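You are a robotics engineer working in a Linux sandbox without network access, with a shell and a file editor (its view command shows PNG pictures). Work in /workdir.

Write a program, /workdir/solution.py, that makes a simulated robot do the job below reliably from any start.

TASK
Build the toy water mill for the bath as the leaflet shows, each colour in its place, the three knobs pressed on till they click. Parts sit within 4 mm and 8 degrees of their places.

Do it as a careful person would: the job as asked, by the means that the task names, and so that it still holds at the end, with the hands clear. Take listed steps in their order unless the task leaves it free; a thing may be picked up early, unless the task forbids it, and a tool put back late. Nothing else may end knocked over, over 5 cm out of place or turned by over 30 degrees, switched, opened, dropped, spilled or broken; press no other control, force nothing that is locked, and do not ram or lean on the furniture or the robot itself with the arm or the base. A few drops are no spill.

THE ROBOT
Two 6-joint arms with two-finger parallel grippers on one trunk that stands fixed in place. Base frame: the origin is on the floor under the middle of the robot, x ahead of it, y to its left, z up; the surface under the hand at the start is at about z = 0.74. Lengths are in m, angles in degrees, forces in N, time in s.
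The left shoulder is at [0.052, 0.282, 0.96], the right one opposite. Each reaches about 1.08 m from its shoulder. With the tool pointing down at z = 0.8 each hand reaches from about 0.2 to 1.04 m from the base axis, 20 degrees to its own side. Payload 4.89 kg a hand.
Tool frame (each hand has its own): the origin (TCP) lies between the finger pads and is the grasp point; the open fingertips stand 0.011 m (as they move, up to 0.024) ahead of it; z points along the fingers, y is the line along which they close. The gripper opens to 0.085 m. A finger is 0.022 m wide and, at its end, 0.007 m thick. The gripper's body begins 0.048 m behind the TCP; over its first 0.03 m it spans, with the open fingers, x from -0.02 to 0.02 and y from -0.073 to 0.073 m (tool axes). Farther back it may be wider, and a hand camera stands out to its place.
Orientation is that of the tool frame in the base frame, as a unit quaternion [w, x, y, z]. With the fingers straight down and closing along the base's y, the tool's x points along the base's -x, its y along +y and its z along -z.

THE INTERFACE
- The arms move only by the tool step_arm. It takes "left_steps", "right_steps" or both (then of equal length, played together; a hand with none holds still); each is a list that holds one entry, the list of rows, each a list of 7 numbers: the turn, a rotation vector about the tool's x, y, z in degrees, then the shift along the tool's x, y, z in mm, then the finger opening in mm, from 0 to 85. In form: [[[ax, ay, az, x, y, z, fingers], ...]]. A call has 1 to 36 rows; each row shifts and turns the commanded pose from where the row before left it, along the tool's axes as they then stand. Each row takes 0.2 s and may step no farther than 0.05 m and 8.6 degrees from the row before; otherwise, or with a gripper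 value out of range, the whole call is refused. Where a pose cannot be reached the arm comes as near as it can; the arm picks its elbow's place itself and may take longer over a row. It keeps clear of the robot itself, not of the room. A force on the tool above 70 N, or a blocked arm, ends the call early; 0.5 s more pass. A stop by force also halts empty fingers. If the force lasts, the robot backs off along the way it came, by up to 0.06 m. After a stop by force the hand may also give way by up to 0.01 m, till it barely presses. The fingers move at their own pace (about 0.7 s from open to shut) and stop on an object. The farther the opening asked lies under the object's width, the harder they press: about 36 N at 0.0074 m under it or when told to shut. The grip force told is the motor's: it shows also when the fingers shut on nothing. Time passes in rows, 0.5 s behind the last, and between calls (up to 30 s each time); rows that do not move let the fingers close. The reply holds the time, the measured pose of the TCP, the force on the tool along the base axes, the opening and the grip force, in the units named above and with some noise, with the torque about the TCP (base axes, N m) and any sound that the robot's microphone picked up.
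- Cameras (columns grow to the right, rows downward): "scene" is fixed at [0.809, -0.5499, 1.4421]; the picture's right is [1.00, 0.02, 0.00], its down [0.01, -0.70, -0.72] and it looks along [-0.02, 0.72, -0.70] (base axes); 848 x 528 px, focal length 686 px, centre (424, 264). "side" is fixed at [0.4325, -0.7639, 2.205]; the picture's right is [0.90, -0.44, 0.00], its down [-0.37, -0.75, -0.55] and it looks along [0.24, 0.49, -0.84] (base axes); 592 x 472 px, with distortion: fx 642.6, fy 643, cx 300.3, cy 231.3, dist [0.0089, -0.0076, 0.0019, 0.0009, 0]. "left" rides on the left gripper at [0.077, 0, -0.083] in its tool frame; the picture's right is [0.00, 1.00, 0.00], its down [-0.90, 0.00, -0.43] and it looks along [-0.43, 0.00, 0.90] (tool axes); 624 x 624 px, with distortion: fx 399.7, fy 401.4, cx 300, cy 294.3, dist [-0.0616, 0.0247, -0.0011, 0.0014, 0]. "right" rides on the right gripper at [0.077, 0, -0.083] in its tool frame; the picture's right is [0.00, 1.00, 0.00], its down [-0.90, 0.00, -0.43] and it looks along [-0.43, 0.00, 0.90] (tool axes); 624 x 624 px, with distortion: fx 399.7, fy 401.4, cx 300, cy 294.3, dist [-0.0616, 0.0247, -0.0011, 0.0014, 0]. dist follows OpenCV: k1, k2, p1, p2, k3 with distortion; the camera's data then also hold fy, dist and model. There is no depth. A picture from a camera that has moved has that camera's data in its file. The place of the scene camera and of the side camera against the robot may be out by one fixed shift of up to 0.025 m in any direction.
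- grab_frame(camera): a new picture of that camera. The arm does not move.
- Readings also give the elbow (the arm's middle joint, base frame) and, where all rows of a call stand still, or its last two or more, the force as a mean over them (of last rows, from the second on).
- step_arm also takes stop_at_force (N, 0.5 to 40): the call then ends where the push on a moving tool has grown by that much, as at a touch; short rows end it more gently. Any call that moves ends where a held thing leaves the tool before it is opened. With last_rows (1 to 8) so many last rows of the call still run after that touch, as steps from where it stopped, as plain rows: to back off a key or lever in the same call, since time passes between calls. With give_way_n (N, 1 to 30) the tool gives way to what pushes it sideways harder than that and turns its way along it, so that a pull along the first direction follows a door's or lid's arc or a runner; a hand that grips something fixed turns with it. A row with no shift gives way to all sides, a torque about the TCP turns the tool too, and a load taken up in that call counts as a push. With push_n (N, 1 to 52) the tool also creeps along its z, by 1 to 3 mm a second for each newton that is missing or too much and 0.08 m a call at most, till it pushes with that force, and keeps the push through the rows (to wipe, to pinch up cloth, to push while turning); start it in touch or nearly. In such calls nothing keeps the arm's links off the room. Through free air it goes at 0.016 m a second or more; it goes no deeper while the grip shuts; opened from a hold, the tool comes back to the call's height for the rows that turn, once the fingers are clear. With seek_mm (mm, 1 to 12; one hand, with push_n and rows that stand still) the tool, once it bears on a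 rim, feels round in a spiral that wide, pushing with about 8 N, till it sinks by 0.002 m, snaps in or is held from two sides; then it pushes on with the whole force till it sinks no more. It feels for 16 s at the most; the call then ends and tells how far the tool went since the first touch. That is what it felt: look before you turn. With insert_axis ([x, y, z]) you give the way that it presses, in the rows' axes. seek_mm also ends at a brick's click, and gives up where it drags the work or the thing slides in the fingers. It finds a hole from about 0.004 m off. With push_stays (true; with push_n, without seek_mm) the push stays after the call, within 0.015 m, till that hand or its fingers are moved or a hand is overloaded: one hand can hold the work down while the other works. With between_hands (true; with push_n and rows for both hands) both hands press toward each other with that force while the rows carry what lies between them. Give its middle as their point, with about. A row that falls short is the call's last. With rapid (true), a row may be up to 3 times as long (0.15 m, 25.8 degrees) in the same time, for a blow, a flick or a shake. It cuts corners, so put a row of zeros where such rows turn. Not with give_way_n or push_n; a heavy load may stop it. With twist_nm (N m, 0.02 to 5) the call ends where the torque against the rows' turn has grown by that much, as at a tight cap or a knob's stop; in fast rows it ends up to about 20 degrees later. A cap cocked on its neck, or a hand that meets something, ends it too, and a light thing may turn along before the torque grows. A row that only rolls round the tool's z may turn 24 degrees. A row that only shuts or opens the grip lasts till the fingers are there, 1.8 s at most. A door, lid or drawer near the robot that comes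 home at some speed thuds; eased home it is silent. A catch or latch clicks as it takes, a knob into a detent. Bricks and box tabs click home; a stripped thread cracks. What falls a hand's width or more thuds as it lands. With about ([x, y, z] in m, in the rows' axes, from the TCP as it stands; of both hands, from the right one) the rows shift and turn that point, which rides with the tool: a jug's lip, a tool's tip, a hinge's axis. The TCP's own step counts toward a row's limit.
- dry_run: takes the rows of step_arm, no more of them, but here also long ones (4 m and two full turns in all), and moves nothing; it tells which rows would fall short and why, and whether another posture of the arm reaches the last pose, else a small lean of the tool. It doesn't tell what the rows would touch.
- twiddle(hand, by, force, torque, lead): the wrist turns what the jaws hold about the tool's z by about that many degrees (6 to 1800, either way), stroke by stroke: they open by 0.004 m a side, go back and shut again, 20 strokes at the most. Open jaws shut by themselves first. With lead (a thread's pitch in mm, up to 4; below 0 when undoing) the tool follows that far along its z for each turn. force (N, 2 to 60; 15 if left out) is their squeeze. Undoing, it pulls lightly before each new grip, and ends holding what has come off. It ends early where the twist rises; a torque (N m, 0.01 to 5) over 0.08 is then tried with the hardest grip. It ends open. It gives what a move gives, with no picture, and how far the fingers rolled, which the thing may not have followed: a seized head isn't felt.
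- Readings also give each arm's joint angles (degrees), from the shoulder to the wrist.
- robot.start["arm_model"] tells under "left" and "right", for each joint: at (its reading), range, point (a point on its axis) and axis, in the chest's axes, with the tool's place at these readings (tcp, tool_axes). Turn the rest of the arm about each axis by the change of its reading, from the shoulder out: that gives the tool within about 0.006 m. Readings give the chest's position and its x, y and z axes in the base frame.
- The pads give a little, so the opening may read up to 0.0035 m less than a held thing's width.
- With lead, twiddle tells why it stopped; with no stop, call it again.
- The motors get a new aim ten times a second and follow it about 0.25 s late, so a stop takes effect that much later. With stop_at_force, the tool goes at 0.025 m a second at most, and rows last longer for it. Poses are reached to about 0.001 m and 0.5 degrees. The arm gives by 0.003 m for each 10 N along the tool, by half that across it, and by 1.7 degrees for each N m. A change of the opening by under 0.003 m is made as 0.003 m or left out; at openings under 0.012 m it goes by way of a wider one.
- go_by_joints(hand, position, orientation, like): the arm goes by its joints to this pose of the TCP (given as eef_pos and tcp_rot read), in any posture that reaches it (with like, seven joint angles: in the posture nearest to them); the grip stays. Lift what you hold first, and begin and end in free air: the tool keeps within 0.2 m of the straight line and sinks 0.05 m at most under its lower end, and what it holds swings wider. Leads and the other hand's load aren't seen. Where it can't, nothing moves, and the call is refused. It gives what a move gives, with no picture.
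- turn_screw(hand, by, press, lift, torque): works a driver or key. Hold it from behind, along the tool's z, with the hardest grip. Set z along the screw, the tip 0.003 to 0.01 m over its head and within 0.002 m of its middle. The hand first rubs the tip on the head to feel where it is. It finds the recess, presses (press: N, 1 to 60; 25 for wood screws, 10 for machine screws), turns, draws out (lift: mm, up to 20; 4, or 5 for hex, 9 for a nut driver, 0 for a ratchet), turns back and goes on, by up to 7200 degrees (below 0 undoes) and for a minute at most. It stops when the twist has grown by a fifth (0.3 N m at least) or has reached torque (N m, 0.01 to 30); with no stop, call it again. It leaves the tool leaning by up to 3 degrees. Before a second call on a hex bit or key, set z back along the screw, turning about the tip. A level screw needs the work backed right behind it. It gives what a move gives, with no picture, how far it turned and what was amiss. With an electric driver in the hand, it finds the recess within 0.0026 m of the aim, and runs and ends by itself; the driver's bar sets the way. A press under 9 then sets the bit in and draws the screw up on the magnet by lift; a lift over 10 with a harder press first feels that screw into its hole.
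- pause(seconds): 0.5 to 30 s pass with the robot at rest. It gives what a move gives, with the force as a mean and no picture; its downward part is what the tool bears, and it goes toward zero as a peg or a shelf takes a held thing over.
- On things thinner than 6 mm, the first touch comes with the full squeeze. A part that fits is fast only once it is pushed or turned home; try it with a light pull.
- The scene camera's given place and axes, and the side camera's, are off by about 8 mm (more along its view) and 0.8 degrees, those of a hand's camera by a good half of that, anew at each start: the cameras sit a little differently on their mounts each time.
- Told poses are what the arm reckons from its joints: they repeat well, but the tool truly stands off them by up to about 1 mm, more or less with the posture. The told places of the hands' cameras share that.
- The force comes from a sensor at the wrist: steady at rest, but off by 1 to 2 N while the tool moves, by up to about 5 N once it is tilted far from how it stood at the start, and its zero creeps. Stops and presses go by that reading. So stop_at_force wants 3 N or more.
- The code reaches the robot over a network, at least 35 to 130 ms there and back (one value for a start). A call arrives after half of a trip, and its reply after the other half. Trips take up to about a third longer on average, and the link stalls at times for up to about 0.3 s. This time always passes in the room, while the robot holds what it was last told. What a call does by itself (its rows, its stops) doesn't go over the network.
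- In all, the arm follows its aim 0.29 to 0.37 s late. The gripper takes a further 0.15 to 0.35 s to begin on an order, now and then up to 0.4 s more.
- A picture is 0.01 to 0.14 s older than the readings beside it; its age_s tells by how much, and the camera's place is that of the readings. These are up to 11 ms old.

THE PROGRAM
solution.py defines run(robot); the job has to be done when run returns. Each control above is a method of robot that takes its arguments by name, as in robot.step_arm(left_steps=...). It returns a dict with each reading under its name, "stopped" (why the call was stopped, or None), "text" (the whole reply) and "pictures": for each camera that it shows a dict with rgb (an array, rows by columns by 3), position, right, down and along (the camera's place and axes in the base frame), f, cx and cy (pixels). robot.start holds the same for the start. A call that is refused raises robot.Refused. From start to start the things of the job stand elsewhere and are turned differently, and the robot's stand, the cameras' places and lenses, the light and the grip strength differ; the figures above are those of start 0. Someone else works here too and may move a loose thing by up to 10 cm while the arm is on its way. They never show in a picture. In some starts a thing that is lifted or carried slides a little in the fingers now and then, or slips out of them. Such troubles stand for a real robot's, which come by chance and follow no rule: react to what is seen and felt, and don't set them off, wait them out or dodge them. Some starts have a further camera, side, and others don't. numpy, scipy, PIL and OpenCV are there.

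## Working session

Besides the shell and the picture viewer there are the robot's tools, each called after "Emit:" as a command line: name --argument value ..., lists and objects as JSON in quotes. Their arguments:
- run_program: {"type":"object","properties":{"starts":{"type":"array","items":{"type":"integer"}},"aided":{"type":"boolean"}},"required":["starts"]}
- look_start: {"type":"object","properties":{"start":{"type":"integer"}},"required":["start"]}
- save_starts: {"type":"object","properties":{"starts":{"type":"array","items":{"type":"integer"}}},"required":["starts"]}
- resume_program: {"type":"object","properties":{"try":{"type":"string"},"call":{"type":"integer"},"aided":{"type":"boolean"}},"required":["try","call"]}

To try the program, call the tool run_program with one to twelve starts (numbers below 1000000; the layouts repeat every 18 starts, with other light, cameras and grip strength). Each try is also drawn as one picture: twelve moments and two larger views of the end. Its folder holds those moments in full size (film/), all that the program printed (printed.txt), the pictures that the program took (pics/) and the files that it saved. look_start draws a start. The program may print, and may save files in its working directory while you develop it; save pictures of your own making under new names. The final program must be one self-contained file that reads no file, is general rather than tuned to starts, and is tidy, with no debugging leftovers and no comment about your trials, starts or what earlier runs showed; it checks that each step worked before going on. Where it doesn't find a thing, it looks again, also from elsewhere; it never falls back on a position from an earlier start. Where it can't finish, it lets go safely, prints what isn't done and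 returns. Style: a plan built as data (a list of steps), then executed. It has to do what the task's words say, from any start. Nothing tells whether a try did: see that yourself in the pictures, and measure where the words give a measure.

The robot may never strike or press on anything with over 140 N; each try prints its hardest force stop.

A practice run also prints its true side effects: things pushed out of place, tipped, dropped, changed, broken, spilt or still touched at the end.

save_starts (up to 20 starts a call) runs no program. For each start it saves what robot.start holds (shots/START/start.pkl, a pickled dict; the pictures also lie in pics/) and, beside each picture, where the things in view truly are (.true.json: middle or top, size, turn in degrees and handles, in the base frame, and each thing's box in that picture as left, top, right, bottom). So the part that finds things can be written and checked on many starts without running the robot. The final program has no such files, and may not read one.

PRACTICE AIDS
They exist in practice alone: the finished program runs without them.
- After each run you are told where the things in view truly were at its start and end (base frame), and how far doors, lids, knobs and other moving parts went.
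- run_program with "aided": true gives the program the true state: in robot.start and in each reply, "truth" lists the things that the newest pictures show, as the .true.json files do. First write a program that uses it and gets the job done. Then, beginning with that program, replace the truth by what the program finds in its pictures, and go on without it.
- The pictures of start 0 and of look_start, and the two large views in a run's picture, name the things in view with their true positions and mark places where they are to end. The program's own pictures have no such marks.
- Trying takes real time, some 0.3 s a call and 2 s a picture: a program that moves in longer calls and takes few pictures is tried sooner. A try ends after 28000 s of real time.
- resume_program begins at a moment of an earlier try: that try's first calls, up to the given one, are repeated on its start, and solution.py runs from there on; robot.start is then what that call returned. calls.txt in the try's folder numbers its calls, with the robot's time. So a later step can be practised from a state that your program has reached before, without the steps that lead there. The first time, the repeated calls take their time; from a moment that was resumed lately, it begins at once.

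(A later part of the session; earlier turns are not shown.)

```bash
cd /workdir; wc -l src/*.py; cat src/10_geometry.py src/15_parts.py src/20_hand.py
```

```text
  194 src/10_geometry.py
  244 src/15_parts.py
   72 src/20_hand.py
  242 src/30_vision.py
  205 src/40_search.py
  135 src/50_arm.py
  250 src/60_planning.py
  516 src/70_job.py
 1858 total
import itertools
from contextlib import suppress
from dataclasses import dataclass
from functools import cached_property, lru_cache, partial

import cv2
import numpy as np
from scipy import ndimage
from scipy.spatial import ConvexHull, Delaunay, KDTree
from scipy.spatial.transform import Rotation

# ---------------------------------------------------------------------------------------------
# Geometry. Lengths are in mm, angles in degrees, poses are 4 x 4 matrices.
# ---------------------------------------------------------------------------------------------

X, Y, Z = np.eye(3)


def shift(x=0.0, y=0.0, z=0.0):
    pose = np.eye(4)
    pose[:3, 3] = x, y, z
    return pose


def turn(axis, degrees=1.0):
    pose = np.eye(4)
    pose[:3, :3] = cv2.Rodrigues(np.radians(np.asarray(axis, float) * degrees))[0]
    return pose


def inverse(pose):
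    back = np.eye(4)
    back[:3, :3] = pose[:3, :3].T
    back[:3, 3] = -pose[:3, :3].T @ pose[:3, 3]
    return back


def apply(pose, points):
    return np.asarray(points) @ pose[:3, :3].T + pose[:3, 3]


def apply_each(poses, points):
    return np.float32(points) @ np.float32(poses[:, :3, :3]).transpose(0, 2, 1) + np.float32(poses[:, None, :3, 3])


def moved(pose, step, pivot=None):
    """The pose after a step (shift, rotation vector) in its parent's axes, turning about a pivot."""
    pivot = pose[:3, 3] if pivot is None else pivot
    return shift(*(pivot + step[:3])) @ turn(step[3:]) @ shift(*-pivot) @ pose


def raised(poses, rise):
    poses = poses.copy()
    poses[..., 2, 3] += rise
    return poses


def step_between(start, end):
    spin = Rotation.from_matrix(end[:3, :3] @ start[:3, :3].T).as_rotvec(degrees=True)
    return np.r_[end[:3, 3] - start[:3, 3], spin]


def norm(vectors):
    return np.linalg.norm(vectors, axis=-1)


def unit(vectors):
    return vectors / np.maximum(norm(vectors), 1e-12)[..., None]


def angle(a, b):
    return np.degrees(np.arccos(np.clip(unit(a) @ unit(b), -1, 1)))


def swing(start, end):
    """The least turn that takes one direction to another."""
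    axis = np.cross(start, end)
    return turn(unit(axis) if norm(axis) > 1e-9 else X, angle(start, end))


def heading(vector):
    return np.degrees(np.arctan2(vector[1], vector[0]))


def wrapped(degrees, period=360):
    return (degrees + period / 2) % period - period / 2


def circle(radius, sides, centre=(0, 0), first=0.0, sweep=360.0):
    angles = np.radians(first + np.linspace(0, sweep, sides, endpoint=sweep < 360))
    return np.c_[np.cos(angles), np.sin(angles)] * radius + centre


def skin(rings):
    """Triangles that join closed, counter-clockwise rings of points, from the bottom outward and up."""
    low, high = np.array(rings[:-1]), np.array(rings[1:])
    low_next, high_next = np.roll(low, -1, 1), np.roll(high, -1, 1)
    halves = np.stack([low, low_next, high_next], 2), np.stack([low, high_next, high], 2)
    return np.concatenate(halves).reshape(-1, 3, 3)


def level(ring, z):
    return np.c_[ring, np.full(len(ring), z)]


def lathe(profile, sides=20):
    """A turned body from its (radius, z) profile."""
    return skin([level(circle(radius, sides), z) for radius, z in profile])


def prism(outline, low, high, holes=()):
    """An upright prism on a counter-clockwise outline."""
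    loops = [np.array(outline, float)] + [hole[::-1] for hole in holes]
    points = np.vstack(loops)

    def inside(point):
        return sum(cv2.pointPolygonTest(np.float32(loop), tuple(point), False) > 0 for loop in loops) == 1

    caps = [points[corners] for corners in Delaunay(points).simplices if inside(points[corners].mean(0))]
    walls = [skin([level(loop, low), level(loop, high)]) for loop in loops]
    return np.vstack([[level(cap, high) for cap in caps], [level(cap[::-1], low) for cap in caps], *walls])


def box(low, high):
    (x0, y0, z0), (x1, y1, z1) = low, high
    return prism([(x0, y0), (x1, y0), (x1, y1), (x0, y1)], z0, z1)


class Mesh:
    """Closed pieces of triangles. Plain pieces don't have the thing's colour."""

    def __init__(self, pieces, plain=()):
        faces = np.vstack([*pieces, *plain])
        coloured = np.arange(len(faces)) < sum(map(len, pieces))
        normals = np.cross(faces[:, 1] - faces[:, 0], faces[:, 2] - faces[:, 0])
        real = norm(normals) > 1e-6
        self.faces, self.coloured = faces[real], coloured[real]
        self.normals, self.areas = unit(normals[real]), norm(normals[real]) / 2
        corners = faces.reshape(-1, 3)
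        self.low, self.high = corners.min(0), corners.max(0)
        self.middle = (self.low + self.high) / 2
        self.radius = norm(corners - self.middle).max()
        self.corners = np.array(list(itertools.product(*zip(self.low, self.high))))

    @cached_property
    def edges(self):
        """Points along the coloured pieces' ridges: (point, direction, the two faces' normals)."""
        waiting, rows = {}, []
        for index in np.flatnonzero(self.coloured):
            corners = [tuple(corner) for corner in np.round(self.faces[index], 4)]
            for a, b in zip(corners, corners[1:] + corners[:1]):
                other = waiting.pop((b, a), None)
                if other is None:
                    waiting[a, b] = index
                    continue
                along, normals = np.subtract(b, a), self.normals[[index, other]]
                if np.cross(*normals) @ unit(along) > 0.02:
                    count = int(np.ceil(norm(along) / 2))
                    rows += [(a + along * (k + 0.5) / count, unit(along), *normals) for k in range(count)]
        return np.array(rows).transpose(1, 0, 2)

    @lru_cache(maxsize=None)
    def surface(self, spacing):
        """Evenly spread points on the surface, and whether each lies on a coloured piece."""
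        random = np.random.default_rng(0)
        count = min(int(12 * self.areas.sum() / spacing ** 2), 800_000)
        chosen = random.choice(len(self.faces), count, p=self.areas / self.areas.sum())
        points = np.einsum("nk,nkj->nj", random.dirichlet([0.6] * 3, count), self.faces[chosen])
        _, first = np.unique(np.round((points - self.middle) / spacing), axis=0, return_index=True)
        return points[first], self.coloured[chosen[first]]

    @cached_property
    def hull(self):
        return ConvexHull(np.unique(np.round(self.faces.reshape(-1, 3), 4), axis=0))

    @cached_property
    def mass_centre(self):
        volumes = np.linalg.det(self.faces)
        return volumes @ self.faces.sum(1) / (4 * volumes.sum())

    def cast(self, pose, eye, rays):
        """How far each unit ray from the eye runs to the mesh (inf for a miss), and the face it meets."""
        eye, rays = apply(inverse(pose), eye), rays @ pose[:3, :3]
        depth, face = np.full(len(rays), np.inf), np.zeros(len(rays), int)
        near = np.flatnonzero(norm(np.cross(rays, self.middle - eye)) < self.radius)
        front = np.flatnonzero(np.einsum("nj,nj->n", eye - self.faces[:, 0], self.normals) > 1e-3)
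        if len(near) and len(front):
            a, b, c = np.linalg.inv(self.faces[front] - eye).transpose(2, 1, 0).astype(np.float32)
            a, b, c = (rays[near].astype(np.float32) @ corner for corner in (a, b, c))
            nearness = np.where(np.minimum(np.minimum(a, b), c) >= 0, a + b + c, 0)
            face[near] = front[nearness.argmax(1)]
            with np.errstate(divide="ignore"):
                depth[near] = 1 / nearness.max(1)
        return depth, face


# ---------------------------------------------------------------------------------------------
# The kit, and the plan of its leaflet.
# ---------------------------------------------------------------------------------------------

TABLE = 740.0
PLATE_TOP, BRIDGE_THICKNESS, PILLAR_BODY, SPIGOT, SPINNER_HEIGHT = 14.0, 8.0, 74.0, 8.0, 14.0
FORK_HEIGHT, AXLE_HEIGHT = 42.0, 35.0
BUOY_PEG = (88.0, -44.0, PLATE_TOP)
LEAFLET_WIDTH = 420.0


@dataclass(frozen=True)
class Grip:
    """Where the pads take a part: their middle, the line along which they close, and the width."""
    middle: tuple
    across: tuple
    width: float


@dataclass(frozen=True, eq=False)
class Shape:
    """A part's body, the turns that leave it as it is, its grips and its main axis.

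    A turned part looks the same at any angle about that axis; one that spins may stand at any angle about it.
    """
    mesh: Mesh
    twins: np.ndarray
    grips: tuple = ()
    axis: tuple = (0, 0, 1)
    turned: bool = False
    spins: bool = False

    @cached_property
    def rests(self):
        """The ways in which it can lie on a level top at z = 0, the upright one first."""
        hull, centre, sides = self.mesh.hull, self.mesh.mass_centre, []
        for plane in sorted(np.unique(np.round(hull.equations, 5), axis=0), key=lambda plane: plane[2]):
            rest = shift(z=-plane[3]) @ swing(plane[:3], -Z)
            corners = apply(rest, hull.points[hull.vertices])
            foot, rolling = corners[corners[:, 2] < 0.05], 20 * self.turned * np.cross(Z, rest[:3, 2])
            foot = cv2.convexHull(np.float32(np.vstack([foot - rolling, foot + rolling])[:, :2]))
            *over, height = apply(rest, centre)
            steady = cv2.pointPolygonTest(foot, over, True) > 0.12 * height
            downs = self.twins[:, :3, :3] @ plane[:3]
            if steady and all((downs @ other).max() < 0.985 for other, _ in sides):
                sides.append((plane[:3], rest))
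        return [shift(*-apply(rest, self.mesh.middle)[:2]) @ rest for _, rest in sides]


def turns(axis, count):
    return np.array([turn(axis, 360 * k / count) for k in range(count)])


def round_shape(pieces, grips, plain=()):
    """A turned part, gripped at these (height, width) pairs or, if it is short enough, by its ends."""
    mesh = Mesh(pieces, plain)
    grips = [Grip((0, 0, height), (0, 1, 0), width) for height, width in grips]
    if mesh.high[2] < 60:
        grips.append(Grip(tuple(mesh.middle), (0, 0, 1), mesh.high[2]))
    return Shape(mesh, turns(Z, 24), tuple(grips), turned=True)


def peg(x, y, z):
    return apply(shift(x, y, z), lathe([(0, 0), (5.9, 0), (5.9, 15.5), (4.5, 17), (0, 17)], 14))


def fork(x, z):
    side = [(18, 0), (10.5, FORK_HEIGHT), (6.5, FORK_HEIGHT), (3.5, FORK_HEIGHT - 4), (3.5, AXLE_HEIGHT - 3)]
    cheek = side + [(-across, up) for across, up in side[::-1]]
    return [apply(shift(x, 0, z) @ turn(X, 90), prism(cheek, low, low + 6)) for low in (18, -24)]


def base():
    def rim(inset, z):
        corners = zip([(99, 29.2), (-99, 29.2), (-99, -29.2), (99, -29.2)], range(0, 360, 90))
        return level(np.vstack([circle(35.7 - inset, 7, centre, first, 90) for centre, first in corners]), z)

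    rims = [rim(0, 6.8), rim(0, PLATE_TOP - 2), rim(2, PLATE_TOP)]
    plate = skin([rims[0] * Z, *rims, rims[-1] * Z])
    pegs = [peg(x, 0, PLATE_TOP) for x in (-100, 0, 100)] + [peg(*BUOY_PEG)]
    foot = box((-100, -30, 0), (100, 30, 6.8))
    return Shape(Mesh([plate, *pegs, *fork(-50, PLATE_TOP), *fork(50, PLATE_TOP)], [foot]), turns(Z, 1))


def bridge(half_length, holes, forks, middle):
    edge = [(-half_length, -25), (half_length, -25), (half_length, 25), (-half_length, 25)]
    plate = prism(edge, 0, BRIDGE_THICKNESS, [circle(radius, 18, (x, 0)) for x, radius in holes])
    cheeks = [cheek for x in forks for cheek in fork(x, BRIDGE_THICKNESS)]
    grips = tuple(Grip((middle, 0, BRIDGE_THICKNESS / 2), (0, side, 0), 50) for side in ((1, -1) if forks else (1,)))
    twins = turns(Z, 1) if forks else with_flips(turns(Z, 2), BRIDGE_THICKNESS / 2)
    return Shape(Mesh([plate, *cheeks]), twins, grips, (1, 0, 0))


def with_flips(twins, height):
    return np.vstack([twins, twins @ shift(z=height) @ turn(X, 180) @ shift(z=-height)])


def wheel():
    paddles = [apply(spoke, box((3, -14.8, -1), (28.8, 14.8, 1))) for spoke in turns(Y, 6)]
    disc = lathe([(0, 15), (19.8, 15), (19.8, 16.5), (0, 16.5)], 24)
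    axle = apply(turn(X, 90), lathe([(0, -29), (3, -29), (3, 29), (0, 29)], 10))
    mesh = Mesh(paddles + [apply(turn(X, side), disc) for side in (90, -90)], [axle])
    grips = Grip((0, 0, 0), (1, 0, 0), 57.6), Grip((0, 0, 0), (0, 1, 0), 58), Grip((0, 0, 14), (0, 1, 0), 33)
    return Shape(mesh, with_flips(turns(Y, 6), 0), grips, (0, 1, 0), spins=True)


def spinner():
    hub = lathe([(6.5, 0), (11.2, 0), (11.2, SPINNER_HEIGHT), (6.5, SPINNER_HEIGHT), (6.5, 0)])
    blades = [apply(spoke, box((10, -1, 1.3), (25.8, 1, 12.7))) for spoke in turns(Z, 4)]
    grips = (Grip((0, 0, SPINNER_HEIGHT / 2), (0, 1, 0), 51.6),)
    return Shape(Mesh([hub, *blades]), with_flips(turns(Z, 4), SPINNER_HEIGHT / 2), grips, spins=True)


def pillar(height):
    profile = [(0, 0), (10.8, 0), (10.8, PILLAR_BODY), (5.9, PILLAR_BODY), (5.9, height - 1.5), (4.4, height)]
    return round_shape([lathe(profile + [(0, height)])], [(60, 21.6)])


def funnel(neck, radius, band, height):
    outside = [(0, 0), (11, 0), (11, SPIGOT), (neck, SPIGOT), (radius, band), (radius, height)]
    inside = [(radius - 2, height), (radius - 2, height - 6), (3, SPIGOT + 3), (0, SPIGOT + 3)]
    return round_shape([lathe(outside + inside, 32)], [((band + height) / 2, 2 * radius)])


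def buoy():
    body = lathe([(0, 0), (13.9, 0), (13.9, 19.2), (9.9, 26), (0, 26)])
    lamp = lathe([(0, 36), (6.5, 36), (6.45, 42.7), (2, 47), (0, 47)])
    return round_shape([body, lamp], [(11, 27.8)], [lathe([(0, 26.01), (9.9, 26.01), (6.5, 35.99), (0, 35.99)])])


def knob():
    profile = [(0, 0), (10.8, 0), (10.8, 14.5), (9.4, 17.7), (6.2, 19.8), (2.5, 20.8), (0, 20.8)]
    return round_shape([lathe(profile)], [(10, 21.6)])


def sieve():
    profile = [(0, 0), (25, 0), (25, 3), (7, 3), (7, 24.5), (5.5, 26), (0, 26)]
    return round_shape([lathe(profile, 32)], [(16, 14), (1.5, 50)])


def leaflet():
    board = apply(turn(X, -30), box((-LEAFLET_WIDTH / 2, 0, 0), (LEAFLET_WIDTH / 2, 3, 300)))
    return Shape(Mesh([board]), turns(Z, 1))


WHEEL, KNOB = wheel(), knob()
# Each kind's colour and shape, in the order in which they are looked for: the large ones first.
KINDS = {
    "leaflet": ("white", leaflet()),
    "base": ("blue", base()),
    "long bridge": ("yellow", bridge(120, [(-100, 6.8), (-50, 7), (0, 6.8), (50, 12.5), (100, 6.8)], [-50], -40)),
    "short bridge": ("red", bridge(70, [(-50, 6.8), (0, 12.5), (50, 6.8)], [], 0)),
    "purple pillar": ("purple", pillar(108)),
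    "orange pillar": ("orange", pillar(98)),
    "green pillar": ("green", pillar(93)),
    "red wheel": ("red", WHEEL),
    "yellow wheel": ("yellow", WHEEL),
    "pink wheel": ("pink", WHEEL),
    "large funnel": ("blue", funnel(16.1, 28, 32, 44)),
    "small funnel": ("green", funnel(15.6, 20, 25, 36)),
    "buoy": ("red", buoy()),
    "spinner": ("teal", spinner()),
    "sieve": ("white", sieve()),
    "red knob": ("red", KNOB),
    "white knob": ("white", KNOB),
}


@dataclass(frozen=True)
class Step:
    """One part to add: its place in the base's frame, and the parts that take it."""
    name: str
    kind: str
    place: tuple
    on: tuple
    clicks: bool = False


LOWER_DECK = PLATE_TOP + PILLAR_BODY + BRIDGE_THICKNESS
UPPER_DECK = LOWER_DECK + PILLAR_BODY + BRIDGE_THICKNESS
PLAN = [
    Step("red wheel", "red wheel", (-50, 0, PLATE_TOP + AXLE_HEIGHT), ("base",)),
    Step("yellow wheel", "yellow wheel", (50, 0, PLATE_TOP + AXLE_HEIGHT), ("base",)),
    Step("buoy", "buoy", BUOY_PEG, ("base",)),
    Step("left orange pillar", "orange pillar", (-100, 0, PLATE_TOP), ("base",)),
    Step("middle orange pillar", "orange pillar", (0, 0, PLATE_TOP), ("base",)),
    Step("purple pillar", "purple pillar", (100, 0, PLATE_TOP), ("base",)),
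    Step("long bridge", "long bridge", (0, 0, LOWER_DECK - BRIDGE_THICKNESS),
         ("left orange pillar", "middle orange pillar", "purple pillar")),
    Step("pink wheel", "pink wheel", (-50, 0, LOWER_DECK + AXLE_HEIGHT), ("long bridge",)),
    Step("spinner", "spinner", (100, 0, LOWER_DECK), ("purple pillar",)),
    Step("small funnel", "small funnel", (50, 0, LOWER_DECK - SPIGOT), ("long bridge",)),
    Step("red knob", "red knob", (100, 0, LOWER_DECK + SPINNER_HEIGHT), ("purple pillar",), clicks=True),
    Step("left green pillar", "green pillar", (-100, 0, LOWER_DECK), ("left orange pillar",)),
    Step("middle green pillar", "green pillar", (0, 0, LOWER_DECK), ("middle orange pillar",)),
    Step("short bridge", "short bridge", (-50, 0, UPPER_DECK - BRIDGE_THICKNESS),
         ("left green pillar", "middle green pillar")),
    Step("left white knob", "white knob", (-100, 0, UPPER_DECK), ("left green pillar",), clicks=True),
    Step("middle white knob", "white knob", (0, 0, UPPER_DECK), ("middle green pillar",), clicks=True),
    Step("large funnel", "large funnel", (-50, 0, UPPER_DECK - SPIGOT), ("short bridge",)),
    Step("sieve", "sieve", (-50, 0, UPPER_DECK + 26), ("large funnel",)),
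]
PLACES = {"base": (0, 0, 0), **{step.name: step.place for step in PLAN}}


@dataclass(eq=False)
class Part:
    """One piece of the kit, and its pose as far as that is known."""
    kind: str
    pose: np.ndarray = None

    def __post_init__(self):
        self.colour, self.shape = KINDS[self.kind]
        self.mesh = self.shape.mesh

    @property
    def middle(self):
        return apply(self.pose, self.mesh.middle)

    def is_at(self, place):
        """Whether it lies at the place, but for its symmetry."""
        axes = (place @ self.shape.twins)[:, :3, :3] @ self.shape.axis
        askew = angle(axes, self.pose[:3, :3] @ self.shape.axis).min()
        return norm(self.middle - apply(place, self.mesh.middle)) < 3.5 and askew < 7

    def levelled(self, pose, rests):
        """The pose turned about the part's middle into the nearest of these rests, and its height in that rest."""
        frames = [rest @ inverse(twin) for rest in rests for twin in self.shape.twins]
        rest = max(frames, key=lambda frame: frame[2, :3] @ pose[2, :3])
        righting = step_between(np.eye(4), swing(pose[:3, :3] @ rest[2, :3], Z))
        return moved(pose, righting, apply(pose, self.mesh.middle)), rest[2, 3]

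    def laid(self, pose):
        """The pose made to lie truly on the table."""
        pose, height = self.levelled(pose, self.shape.rests)
        return raised(pose, TABLE + height - pose[2, 3])

    def settled(self, pose):
        """The pose laid on the table, unless it leans on something or lies on top of it."""
        laid = self.laid(pose)
        corners = self.mesh.corners
        return laid if np.abs(apply(laid, corners) - apply(pose, corners))[:, 2].max() < 4 else pose


# ---------------------------------------------------------------------------------------------
# The hand, in its tool frame.
# ---------------------------------------------------------------------------------------------

DOWN = turn(Y, 180)
NOMINAL_MOUNT = shift(76.9, 0, -83) @ turn(Y, -25.51) @ turn(Z, 90)
PAD_LENGTH, PAD_HALF_WIDTH, PAD_THICKNESS = 37.5, 11.0, 7.5
PALM, BODY = ((-11, -18, -70), (11, 18, -47)), ((-24, -40, -100), (24, 40, -58))
REAR = [((-62, -45, -175), (42, 45, -78)), ((20, -22, -120), (100, 22, -64)), ((-55, -55, -300), (55, 55, -175))]
# Edges that the hand's camera sees against the table: two ends, and the direction that leads outward.
# A finger's edges are measured from the middle of its pad's tip.
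FINGER_EDGES = [((-11, 0, -35), (-11, 0, -7), -Y), ((-7, 0.13, 0), (5, 0.13, 0), -Y),
                ((9.12, 1, -1.2), (9.12, 5, -1.2), X), ((7, 13.3, -12), (7, 13.3, -30), Y)]
PALM_EDGES = [((8.93, 9, -48), (8.93, 14.5, -48), X), ((8.05, 6.5, -48), (5.35, 1.5, -48), X - Y / 2)]


def tip_reach(opening):
    """How far the fingertips stand ahead of the TCP: they swing on links as they close."""
    return np.sqrt(57.5 ** 2 - (opening / 2 - 5.7) ** 2) - 33.0


def finger_boxes(opening):
    """One finger (the one at +y) as boxes: pad, its holder, and the links."""
    inner, tip = opening / 2, tip_reach(opening)
    return [((-PAD_HALF_WIDTH, inner, tip - PAD_LENGTH), (PAD_HALF_WIDTH, inner + PAD_THICKNESS, tip)),
            ((-8, inner + 7, tip - 40), (8, inner + 14, tip - 8)),
            ((-20, inner + 1, tip - 58), (20, inner + 15, tip - 37)),
            ((-14, inner + 7, tip - 58), (14, inner + 32, tip - 40)),
            ((-20, 6 + inner * 0.3, -85), (20, 54 + inner * 0.45, tip - 56))]


def mirrored(low, high):
    return (low[0], -high[1], low[2]), (high[0], -low[1], high[2])


@lru_cache(maxsize=None)
def hand_meshes(opening):
    """What of the hand can hide things from its camera."""
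    pad, *links = finger_boxes(opening)
    finger = [pad] + [(np.subtract(low, 1), np.add(high, 1)) for low, high in links]
    return [Mesh([box(*corners) for corners in finger]), Mesh([box(*mirrored(*corners)) for corners in finger]),
            Mesh([box(*PALM), box(*BODY)])]


@lru_cache(maxsize=None)
def hand_points(opening):
    """Points on the hand that can meet something from above, densest at the fingertips."""
    pad, holder, *links = finger_boxes(opening)
    fingers = [(pad, 4), (holder, 7)] + [(link, 10) for link in links]
    boxes = fingers + [(mirrored(*corners), spacing) for corners, spacing in fingers]
    boxes += [(PALM, 7), (BODY, 12)] + [(corners, 18) for corners in REAR]
    points = []
    for (low, high), spacing in boxes:
        axes = [np.linspace(a, b, int(np.ceil((b - a) / spacing)) + 1) for a, b in zip(low, high)]
        grid = np.stack(np.meshgrid(*axes), -1).reshape(-1, 3)
        points.append(grid[np.isclose(grid[:, 2], high[2]) | np.isclose(grid[:, 0], low[0])
                           | np.isclose(grid[:, 0], high[0])])
    return np.vstack(points)


def hand_edges(opening):
    """Points on the edges of the hand that its camera sees, and the directions that lead outward."""
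    tip = np.array([0, opening / 2, tip_reach(opening)])
    lines = [(np.linspace(a, b, 12) + tip, out) for a, b, out in FINGER_EDGES]
    lines += [(np.linspace(a, b, 12), out) for a, b, out in PALM_EDGES if opening > 35]
    points, out = np.vstack([line for line, _ in lines]), np.repeat([out for _, out in lines], 12, axis=0)
    along = np.repeat([line[-1] - line[0] for line, _ in lines], 12, axis=0)
    across = unit(np.cross(along, points - NOMINAL_MOUNT[:3, 3]))
    across *= np.sign(np.sum(across * out, 1))[:, None]
    return np.vstack([points, points * [1, -1, 1]]), np.vstack([across, across * [1, -1, 1]])
```

```bash
cd /workdir; cat src/30_vision.py src/40_search.py
```

```text
# ---------------------------------------------------------------------------------------------
# Pictures: colours, outlines and the fit of a pose to them.
# ---------------------------------------------------------------------------------------------

TABLE_TINT = np.array([0.75, 0.70, 0.61], np.float32)
# Per colour: its hue and the saturation at which it begins to count, in light and in deep shade; its hues' range.
HUES = {"red": ((4, 0.36), (-2, 0.86), 11), "orange": ((27, 0.55), (3, 0.9), 9), "yellow": ((52, 0.4), (20, 0.95), 10),
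        "green": ((108, 0.26), (118, 0.4), 36), "teal": ((181, 0.26), (156, 0.4), 18),
        "blue": ((214, 0.26), (230, 0.4), 20), "purple": ((268, 0.22), (294, 0.22), 28),
        "pink": ((333, 0.22), (353, 0.4), 16)}


def ramp(values, low, high):
    return np.clip((values - low) / (high - low), 0, 1)


def sample(image, pixels):
    pixels = np.float32(pixels)
    return cv2.remap(image, pixels[..., 0], pixels[..., 1], cv2.INTER_LINEAR, borderMode=cv2.BORDER_REPLICATE)


class View:
    """A hand camera's picture, with the tool's pose and the finger opening at that time."""

    def __init__(self, picture, tool, arm, opening):
        self.rgb, self.tool, self.arm, self.opening = picture["rgb"], tool, arm, opening
        self.focus = np.array([picture["f"], picture.get("fy", picture["f"])])
        self.centre = np.array([picture["cx"], picture["cy"]])
        self.distortion = np.array(picture.get("dist", np.zeros(5)))
        self.lens = np.array([[self.focus[0], 0, self.centre[0]], [0, self.focus[1], self.centre[1]], [0, 0, 1]])
        self.carried, self.maps = None, {}

    @property
    def camera(self):
        return self.tool @ self.arm.mount

    def rays(self):
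        """The directions of a coarse grid of pixels, row by row."""
        rows, columns = np.mgrid[1.5:self.rgb.shape[0]:4, 1.5:self.rgb.shape[1]:4]
        flat = cv2.undistortPoints(np.c_[columns.ravel(), rows.ravel()][:, None], self.lens, self.distortion)
        return unit(np.c_[flat[:, 0], np.ones(len(flat))]) @ self.camera[:3, :3].T

    def cover(self, bodies):
        """The pixels that the (mesh, pose) pairs fill, with a small margin."""
        rays, (height, width) = self.rays(), self.rgb.shape[:2]
        met = np.zeros(len(rays), np.uint8)
        for mesh, pose in bodies:
            met |= np.isfinite(mesh.cast(pose, self.camera[:3, 3], rays)[0])
        coarse = met.reshape(-1, (width + 2) // 4)
        return cv2.dilate(cv2.resize(coarse, (width, height), interpolation=cv2.INTER_NEAREST), np.ones((7, 7))) > 0

    @property
    def hand(self):
        return [(mesh, self.tool) for mesh in hand_meshes(round(self.opening))]

    def around(self, part, parts):
        """The other parts in this picture, with the one that the hand carried."""
        return [other for other in [*parts, self.carried] if other not in (part, None)]

    def project(self, points):
        """Pixels of points; those far outside the lens's field land far outside the picture."""
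        local = apply(inverse(self.camera), points)
        flat = local[..., :2] / np.maximum(local[..., 2:], 1e-3)
        flat = np.clip(flat, -1.5, 1.5)
        x, y = flat[..., 0], flat[..., 1]
        k1, k2, p1, p2, k3 = self.distortion
        r2 = x * x + y * y
        scale = 1 + r2 * (k1 + r2 * (k2 + r2 * k3))
        bent = np.stack([x * scale + 2 * p1 * x * y + p2 * (r2 + 2 * x * x),
                         y * scale + 2 * p2 * x * y + p1 * (r2 + 2 * y * y)], -1)
        return bent * self.focus + self.centre

    def shows(self, pixels, margin=0):
        return np.all((pixels > margin) & (pixels < np.array(self.rgb.shape[1::-1]) - 1 - margin), -1)

    @cached_property
    def image(self):
        return cv2.GaussianBlur(np.float32(self.rgb) * self.arm.gain / 255, (0, 0), 0.6)

    @cached_property
    def hsv(self):
        return cv2.split(cv2.cvtColor(cv2.GaussianBlur(self.image, (0, 0), 0.6), cv2.COLOR_RGB2HSV))

    @cached_property
    def tint(self):
        """Each pixel's saturation against that of the table around it, which shade raises and glare lowers."""
        hue, saturation, value = self.hsv
        tint = saturation / (0.138 + np.exp(-4 * value))
        coarse, usual = tint[::4, ::4], 0.7
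        beige = (np.abs(hue[::4, ::4] - 42) < 22) & (coarse < 1.5) & (value[::4, ::4] > 0.25)
        for _ in range(2):
            table = np.float32(beige & (coarse > 0.65 * usual))
            total, weight = (cv2.GaussianBlur(layer, (0, 0), 10) for layer in (coarse * table, table))
            usual = (total + 0.02) / (weight + 0.02)
        return tint / cv2.resize(usual, tint.shape[::-1])

    def colour(self, name):
        """How surely each pixel has the colour, from 0 to 1."""
        if name not in self.maps:
            hue, saturation, value = self.hsv
            if name == "white":
                share = ramp(self.tint, 0.8, 0.55) * ramp(value, 0.2, 0.35)
            elif name == "dark":
                share = ramp(value, 0.52, 0.42)
            else:
                (light, shade, width), dimness = HUES[name], np.exp(-4 * value)
                middle, least = (a + (b - a) * dimness for a, b in zip(light, shade))
                share = ramp(np.abs(wrapped(hue - middle)), width + 3, width - 3)
                share = share * ramp(saturation, least - 0.06, least + 0.06) * ramp(saturation * value, 0.03, 0.07)
            self.maps[name] = np.float32(share)
        return self.maps[name]

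    def find_edges(self, pixels, normals, colour, reach):
        """How far along each outward normal the colour's edge lies, in pixels, and how clear it is."""
        steps = np.arange(-reach - 4.5, reach + 4.6, 0.5)
        lines = pixels[:, None] + steps[:, None] * normals[:, None]
        sideways = normals[:, None, ::-1] * [1, -1]
        shades = sum(sample(self.image, lines + k * sideways) for k in (-1, 0, 1)) / 3
        too_dark = 0.7 * ramp(shades.max(-1), 0.2, 0.12)
        share = ndimage.uniform_filter1d(np.maximum(sample(self.colour(colour), lines), too_dark), 5, axis=1)
        change = np.roll(shades, -1, 1) - np.roll(shades, 1, 1)
        slope = norm(change - 0.4 * change.mean(-1, keepdims=True))
        leaving = np.roll(share, 6, 1) - np.roll(share, -6, 1)
        peak = (slope >= np.roll(slope, 1, 1)) & (slope > np.roll(slope, -1, 1)) & (np.abs(steps) <= reach)
        clearness = peak * ramp(slope, 0.004, 0.05) * ramp(leaving, 0.15, 0.7)
        rank = clearness * slope ** 0.5 * (1 - 0.5 * (steps / reach) ** 2)
        rows, best = np.arange(len(pixels)), np.clip(rank.argmax(1), 1, len(steps) - 2)
        before, here, after = (slope[rows, best + k] for k in (-1, 0, 1))
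        fine = (after - before) / np.maximum(2 * (2 * here - before - after), 1e-9)
        return steps[best] + 0.5 * np.clip(fine, -1, 1), clearness[rows, best]


def outline(part, pose, view, others):
    """Points of the part's visible outline in its own frame, and the directions that lead out of it."""
    mesh, eye = part.mesh, view.camera[:3, 3]
    points, along, first, second = mesh.edges
    to_eye = apply(inverse(pose), eye) - points
    facing_first, facing_second = (np.sum(normal * to_eye, 1) > 0 for normal in (first, second))
    keep = np.flatnonzero((facing_first != facing_second) & (norm(np.cross(along, unit(to_eye))) > 0.3))
    pixels = view.project(apply(pose, points[keep]))
    keep = keep[view.shows(pixels, 8)]
    out = unit(np.cross(along[keep], to_eye[keep]))
    out *= np.sign(np.sum(out * (first[keep] + second[keep]), 1))[:, None]
    out *= norm(to_eye[keep])[:, None] / view.focus[0]
    probes = apply(pose, points[keep] + np.multiply.outer([-2.2, 0.4, 3.0], out))
    rays, depth = unit(probes - eye).reshape(-1, 3), norm(to_eye[keep])
    own, face = (result.reshape(3, -1) for result in mesh.cast(pose, eye, rays))
    front = np.where(facing_first[keep, None], first[keep], second[keep])
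    clean = np.isfinite(own[0]) & np.isinf(own[1:]).all(0) & mesh.coloured[face[0]]
    clean &= np.sum(mesh.normals[face[0]] * front, 1) > 0.35
    hands = [(shape, place, None) for shape, place in view.hand]
    for shape, place, colour in hands + [(other.mesh, other.pose, other.colour) for other in view.around(part, others)]:
        rest = np.tile(clean, 3)
        met = shape.cast(place, eye, rays[rest])[0].reshape(3, -1).min(0, initial=np.inf)
        clean[clean] = np.isinf(met) if colour == part.colour else met > depth[clean]
    keep, out = keep[clean], out[clean]
    _, spread = np.unique(np.round(view.project(apply(pose, points[keep])) / 3), axis=0, return_index=True)
    return points[keep[spread]], out[spread]


def measure_edges(view, colour, points, out, reach):
    """For points on edges: pixels moved outward per mm of shift, the gap to the picture's edge, its clearness."""
    if not len(points):
        return np.zeros((0, 3)), np.zeros(0), np.zeros(0)
    pixels = view.project(points)
    rate = np.stack([view.project(points + 0.05 * axis) - pixels for axis in (X, Y, Z)], -1) / 0.05
    normals = unit(np.einsum("nij,nj->ni", rate, out))
    return np.einsum("ni,nij->nj", normals, rate), *view.find_edges(pixels, normals, colour, reach)


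def robust_step(rows, so_far, freedom, reach):
    """Solves rows of (six slopes, gap, weight), discounting strays and allowing for blur that swells outlines.

    Gives the step, the gaps that are left, and the step's uncertainty.
    """
    slopes, gaps, trust = np.c_[rows[:, :6], np.ones(len(rows))], rows[:, 6], rows[:, 7]
    trust = trust / max(2, trust.sum() / 30)
    prior, change = np.diag(np.r_[freedom, 0.5] ** -2.0), np.zeros(7)
    for scale in np.geomspace(reach, max(0.6, reach / 6), 8):
        weights = 4 * trust / (1 + ((gaps - slopes @ change) / scale) ** 2) ** 2
        information = slopes.T * weights @ slopes + prior
        change = np.linalg.solve(information, slopes.T * weights @ gaps - prior @ np.r_[so_far, 0])
    return change[:6], gaps - slopes @ change, np.sqrt(np.diag(np.linalg.inv(information)))[:6]


@dataclass
class Fit:
    """A fitted pose, how many outline points should show, how many do, and the pose's uncertainty."""
    pose: np.ndarray
    expected: int
    count: int
    spread: np.ndarray

    @property
    def support(self):
        return self.count / max(self.expected, 1)


def fit_part(part, pose, views, others, freedom, reaches=(10, 5, 2.5), axes=np.eye(3)):
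    """Moves a pose till the part's outline lies on the pictures' edges.

    freedom holds the expected errors of the given pose: three shifts and three turns about the part's middle.
    """
    start, pivot, step = pose, apply(pose, part.mesh.middle), np.zeros(6)
    for reach in reaches:
        rows = []
        for view in views:
            points, out = outline(part, pose, view, others)
            points, out = apply(pose, points), out @ pose[:3, :3].T
            pull, gaps, clearness = measure_edges(view, part.colour, points, out, reach)
            twist = np.radians(np.cross(points - apply(pose, part.mesh.middle), pull))
            rows.append(np.c_[pull @ axes, twist @ axes, gaps, clearness])
        rows = np.vstack(rows)
        change, residues, spread = robust_step(rows, step, freedom, reach)
        step = step + change
        pose = moved(start, np.r_[axes @ step[:3], axes @ step[3:]], pivot)
    count = int(np.sum((rows[:, 7] > 0.2) & (np.abs(residues) < 1.5)))
    return Fit(pose, len(rows), count, spread)


def coverage(part, pose, views, others):
    """The share of the part's unhidden surface that has its colour in the pictures; 0 if none is in view."""
    points, coloured = part.mesh.surface(max(3, round(part.mesh.radius / 9)))
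    points, shares = apply(pose, points[coloured]), []
    for view in views:
        eye, pixels = view.camera[:3, 3], view.project(points)
        inside = view.shows(pixels, 2)
        rays, depth = unit(points[inside] - eye), norm(points[inside] - eye)
        bodies = view.hand + [(other.mesh, other.pose) for other in view.around(part, others)]
        free = part.mesh.cast(pose, eye, rays)[0] > depth - 0.5
        for mesh, place in bodies:
            free[free] = mesh.cast(place, eye, rays[free])[0] > depth[free] + 0.5
        if free.any():
            shares.append(sample(view.colour(part.colour), pixels[inside][free][None])[0])
    return np.concatenate(shares).mean() if shares else 0.0


def confirmed(part, fit, views, others):
    """Whether the pictures bear a fit out, by its outline and by its colour."""
    return fit.support > 0.4 and fit.count >= 15 and coverage(part, fit.pose, views, others) > 0.55


# ---------------------------------------------------------------------------------------------
# Calibrating a hand's camera, and finding the parts.
# ---------------------------------------------------------------------------------------------

AREA_CORNER, AREA_CELLS, CELL = np.array([560.0, -560.0]), (200, 445), 3.0
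# How far off a first guess at a pose may be: three shifts and three turns.
ON_TABLE, ANYHOW = (8, 8, 0.4, 0.1, 0.1, 8), (6, 6, 6, 10, 10, 10)


def balance_colours(arm, views):
    """Sets the camera's gains so that the table has its usual tint."""
    spots = np.mgrid[640:960:4, -250:550:4, TABLE:TABLE + 1].reshape(3, -1).T
    shades = []
    for view in views:
        pixels = view.project(spots)
        columns, rows = np.int32(pixels[view.shows(pixels)]).T
        shades.append(view.rgb[rows, columns][~view.cover(view.hand)[rows, columns]] / 255)
    shades = np.vstack(shades)
    usual = np.median(shades, 0)
    alike = norm(unit(shades) - unit(usual)) < 0.06
    arm.gain = np.float32(TABLE_TINT / np.median(shades[alike], 0))


def calibrate_mount(arm, views):
    """Finds how the camera sits on the hand from the hand's own edges; gives the share of them that fit."""
    for reach in (45, 30, 16, 8, 4, 2.5):
        rows = []
        for view in views:
            points, out = hand_edges(view.opening)
            axes = view.tool[:3, :3]
            points = apply(view.tool, points)
            pull, gaps, clearness = measure_edges(view, "dark", points, out @ axes.T, reach)
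            twist = np.radians(np.cross(points - view.camera[:3, 3], pull)) @ axes
            rows.append(np.c_[-pull @ axes, -twist, gaps, clearness][view.shows(view.project(points), 4)])
        rows, so_far = np.vstack(rows), step_between(NOMINAL_MOUNT, arm.mount)
        change, residues, _ = robust_step(rows, so_far, (5, 5, 8, 1, 1, 1), reach)
        arm.mount = moved(arm.mount, change)
    return np.mean((rows[:, 7] > 0.2) & (np.abs(residues) < 1))


def occupancy(part, views, others, heights):
    """For each height above each cell of the table, how surely the pictures show the part's colour there."""
    total = np.zeros((len(heights), *AREA_CELLS, 2), np.float32)
    for view in views:
        same = [(other.mesh, other.pose) for other in view.around(part, others) if other.colour == part.colour]
        rest = [(other.mesh, other.pose) for other in view.around(part, others) if other.colour != part.colour]
        share = np.where(view.cover(same), 0.5, np.maximum(view.colour(part.colour), 0.45 * view.cover(rest)))
        seen = ~view.cover(view.hand)
        image = cv2.undistort(np.float32(np.dstack([share * seen, seen])), view.lens, view.distortion)
        lens = view.lens @ inverse(view.camera)[:3]
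        for layer, z in zip(total, heights):
            grid = lens @ [[0, CELL, AREA_CORNER[0]], [CELL, 0, AREA_CORNER[1]], [0, 0, TABLE + z], [0, 0, 1]]
            layer += cv2.warpPerspective(image, grid, AREA_CELLS[::-1], flags=cv2.INTER_LINEAR | cv2.WARP_INVERSE_MAP)
    return (total[..., 0] + 0.01) / (total[..., 1] + 0.025)


@lru_cache(maxsize=None)
def probes(mesh):
    """Points on a body's coloured surface, and points of a shell around it."""
    points, coloured = mesh.surface(max(3, round(mesh.radius / 9)))
    random = np.random.default_rng(0)
    cloud = random.uniform(mesh.low - 8, mesh.high + 8, (6000, 3))
    outside = (cloud @ mesh.hull.equations[:, :3].T + mesh.hull.equations[:, 3]).max(1)
    return random.permutation(points[coloured])[:220], cloud[(outside > 3.5) & (outside < 7)][:220]


def table_guesses(volume, inside, shell, poses):
    """Slides each pose over the table to where its inside points are occupied and its shell isn't."""
    margin = int(np.abs(apply_each(poses, shell)).max() / CELL) + 3
    cells = np.argwhere(cv2.dilate(volume.max(0), np.ones((7, 7))) > 0.7)
    volume = np.pad(volume, [(0, 0), (margin, margin), (margin, margin)], constant_values=0.3)
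    strides = np.array(volume.strides) // volume.itemsize

    def mean(at, points):
        offsets = np.int64(np.round(points[points[:, 2] > -1][:, [2, 0, 1]] / CELL)) @ strides
        return volume.ravel()[((at + margin) @ strides[1:])[:, None] + offsets].mean(1)

    found = []
    for pose in poses:
        likely = cells[mean(cells, apply(pose, inside[:10])) > 0.55]
        scores = mean(likely, apply(pose, inside)) - mean(likely, apply(pose, shell))
        for k in np.argsort(-scores)[:max(12, 150 // len(poses))]:
            found.append((scores[k], shift(*(AREA_CORNER + CELL * likely[k]), TABLE) @ pose))
    return [pose for score, pose in sorted(found, key=lambda entry: -entry[0]) if score > 0.12]


def lying_guesses(part, views, others, rest):
    """The poses, lying in this way, at which the part best explains the pictures' colours."""
    inside, shell = probes(part.mesh)
    volume = occupancy(part, views, others, np.arange(0, apply(rest, shell)[:, 2].max() + CELL, CELL))
    still = part.shape.turned and abs(rest[2, 2]) > 0.99
    spins = turns(Z, 1 if still else int(np.clip(1.3 * part.mesh.radius, 24, 120)))
    best = []
    for pose in table_guesses(volume, inside, shell, spins @ rest):
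        if all(mismatch(part.shape, pose, other) > 4 + 0.2 * part.mesh.radius for other in best):
            best.append(pose)
        if len(best) == 4:
            break
    return best


def free_guesses(part, views, others):
    """Poses on or against other parts that explain the pictures' colours, bred from random ones."""
    mesh, random = part.mesh, np.random.default_rng(0)
    volume = occupancy(part, views, others, np.arange(0, 240, CELL)).transpose(1, 2, 0)
    corner, (inside, shell) = np.r_[AREA_CORNER, TABLE], probes(mesh)

    def mean(middles, spins, points):
        places = (middles[:, None] + (points - mesh.middle) @ spins.transpose(0, 2, 1) - corner) / CELL
        return ndimage.map_coordinates(volume, np.moveaxis(places, -1, 0), order=0, cval=0.3).mean(1)

    dense = ndimage.uniform_filter(volume, 3) + ndimage.uniform_filter(volume, int(min(mesh.radius, 35) / 2))
    peaks = np.argwhere((dense == ndimage.maximum_filter(dense, 11)) & (dense > 1.1))
    peaks, found = corner + CELL * peaks[np.argsort(-dense[tuple(peaks.T)])], []
    props = [(other.kind, apply(other.pose, other.mesh.surface(8)[0])) for other in others]
    props = np.vstack([points[points[:, 2] < TABLE + 15] if kind == "leaflet" else points for kind, points in props])
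    for peak in peaks[KDTree(props).query(peaks)[0] < mesh.radius + 10][:6].repeat(2, axis=0):
        middles, spins = np.tile(peak, (30, 1)), Rotation.random(30, random).as_matrix()
        for spread in np.geomspace(1, 0.04, 9):
            change = Rotation.from_rotvec(random.normal(0, spread, (600, 3))).as_matrix()
            middles = middles.repeat(20, axis=0) + random.normal(0, spread * mesh.radius / 2, (600, 3))
            spins = change @ spins.repeat(20, axis=0)
            scores = mean(middles, spins, inside) - mean(middles, spins, shell)
            best = np.argsort(-scores)[:30]
            middles, spins = middles[best], spins[best]
        pose = shift(*(middles[0] - spins[0] @ mesh.middle))
        pose[:3, :3] = spins[0]
        found.append((scores.max(), pose))
    best = [pose for score, pose in sorted(found, key=lambda entry: -entry[0])[:4] if score > 0.1]
    return best + [part.levelled(pose, [rest])[0] for pose in best[:3] for rest in part.shape.rests]


def find(part, views, others, fallen=False, hints=()):
    """Looks for the part upright on the table or, if it may have fallen, anywhere. Gives its fit, or None."""
    def refined(pose, freedom):
        fit = fit_part(part, pose, views, others, freedom, (12, 6, 2.5))
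        merit = fit.support * np.sqrt(fit.count) * coverage(part, fit.pose, views, others)
        return merit * (1 if freedom is ON_TABLE else 0.9), fit

    def best(fits):
        return max(fits, key=lambda entry: entry[0])[1]

    rests = part.shape.rests if fallen else part.shape.rests[:1]
    fits = [refined(pose, ON_TABLE) for rest in rests for pose in lying_guesses(part, views, others, rest)]
    if fits:
        fits.append(refined(turned_round(part, best(fits).pose), ON_TABLE))
    if fallen:
        guesses = [*hints, *free_guesses(part, views, others)] + ([best(fits).pose] if fits else [])
        fits += [refined(fit_part(part, pose, views, others, ANYHOW, (20,)).pose, ANYHOW) for pose in guesses]
    return best(fits) if fits and confirmed(part, best(fits), views, others) else None


def find_leaflet(leaflet, views):
    """The leaflet's pose, from the white edge along its foot; None if it isn't seen."""
    along = np.random.default_rng(0).uniform(-0.5, 0.5, 120) * LEAFLET_WIDTH
    inside = np.c_[along, np.full(120, 4), np.zeros(120)]
    ends = np.c_[np.sign(along) * (LEAFLET_WIDTH / 2 + 8) + along / 10, inside[:, 1:]]
    shell = np.vstack([inside - 8 * Y, ends[:30]])
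    poses = np.array([turn(Z, yaw) for yaw in range(-140, -40)])
    return next(iter(table_guesses(occupancy(leaflet, views, [], [0]), inside, shell, poses)), None)


def turned_round(part, pose):
    return moved(pose, np.r_[0, 0, 0, 180 * Z], apply(pose, part.mesh.middle))


def buoy_peg_relief(pose, views):
    """How much the pictures change across the base's buoy peg, were the base at this pose."""
    points, changes = apply(pose, Mesh([peg(*BUOY_PEG)]).surface(1.5)[0]), []
    for view in views:
        pixels = view.project(points)
        if view.shows(pixels, 3).all() and sample(view.colour("blue"), pixels[None]).mean() > 0.9:
            slopes = np.hypot(*np.gradient(np.log(view.hsv[2] + 0.05)))
            changes.append(sample(slopes, pixels[None]).mean())
    return np.median(changes) if changes else 0.0


def hole_contrast(knob, poses, views):
    """How well the pictures bear out a dark hole in the knob's foot, for each of these poses."""
    hole, rim = (apply_each(poses, level(circle(radius, 12), 0)) for radius in (4.3, 8.6))
    total = np.zeros(len(poses))
    for view in views:
        facing = np.sum(unit(poses[:, :3, 3] - view.camera[:3, 3]) * poses[:, :3, 2], 1)
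        dark, light = (sample(view.hsv[2], view.project(ring)) for ring in (hole, rim))
        contrast = np.percentile(1 - dark / (light + 0.01), 25, axis=1)
        seen = sample(view.colour(knob.colour), view.project(rim)).mean(1)
        total += ramp(facing, 0.15, 0.4) * ramp(seen, 0.75, 0.95) * (contrast - 0.04)
    return total


def turned_by_hole(knob, pose, views):
    """A knob's outline is much the same from all sides: turns its pose by the hole, or upright if none shows."""
    middles = apply(pose, knob.mesh.middle) + list(itertools.product((-1.5, 0, 1.5), repeat=3))
    tilts = np.array([spin @ turn(Y, tilt) for tilt in range(60, 181, 15) for spin in turns(Z, 48)])
    poses = np.vstack([shift(*middle) @ tilts @ shift(*-knob.mesh.middle) for middle in middles])
    contrast = hole_contrast(knob, poses, views)
    return poses[contrast.argmax()] if contrast.max() > 0.04 else shift(*middles.mean(0) - knob.mesh.middle)


def mismatch(shape, pose, other):
    """How far two poses of a shape lie apart, at its worst corner and but for its symmetry."""
    corners = shape.mesh.corners
    return norm(apply_each(pose @ shape.twins, corners) - apply(other, corners)).max(1).min()
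```

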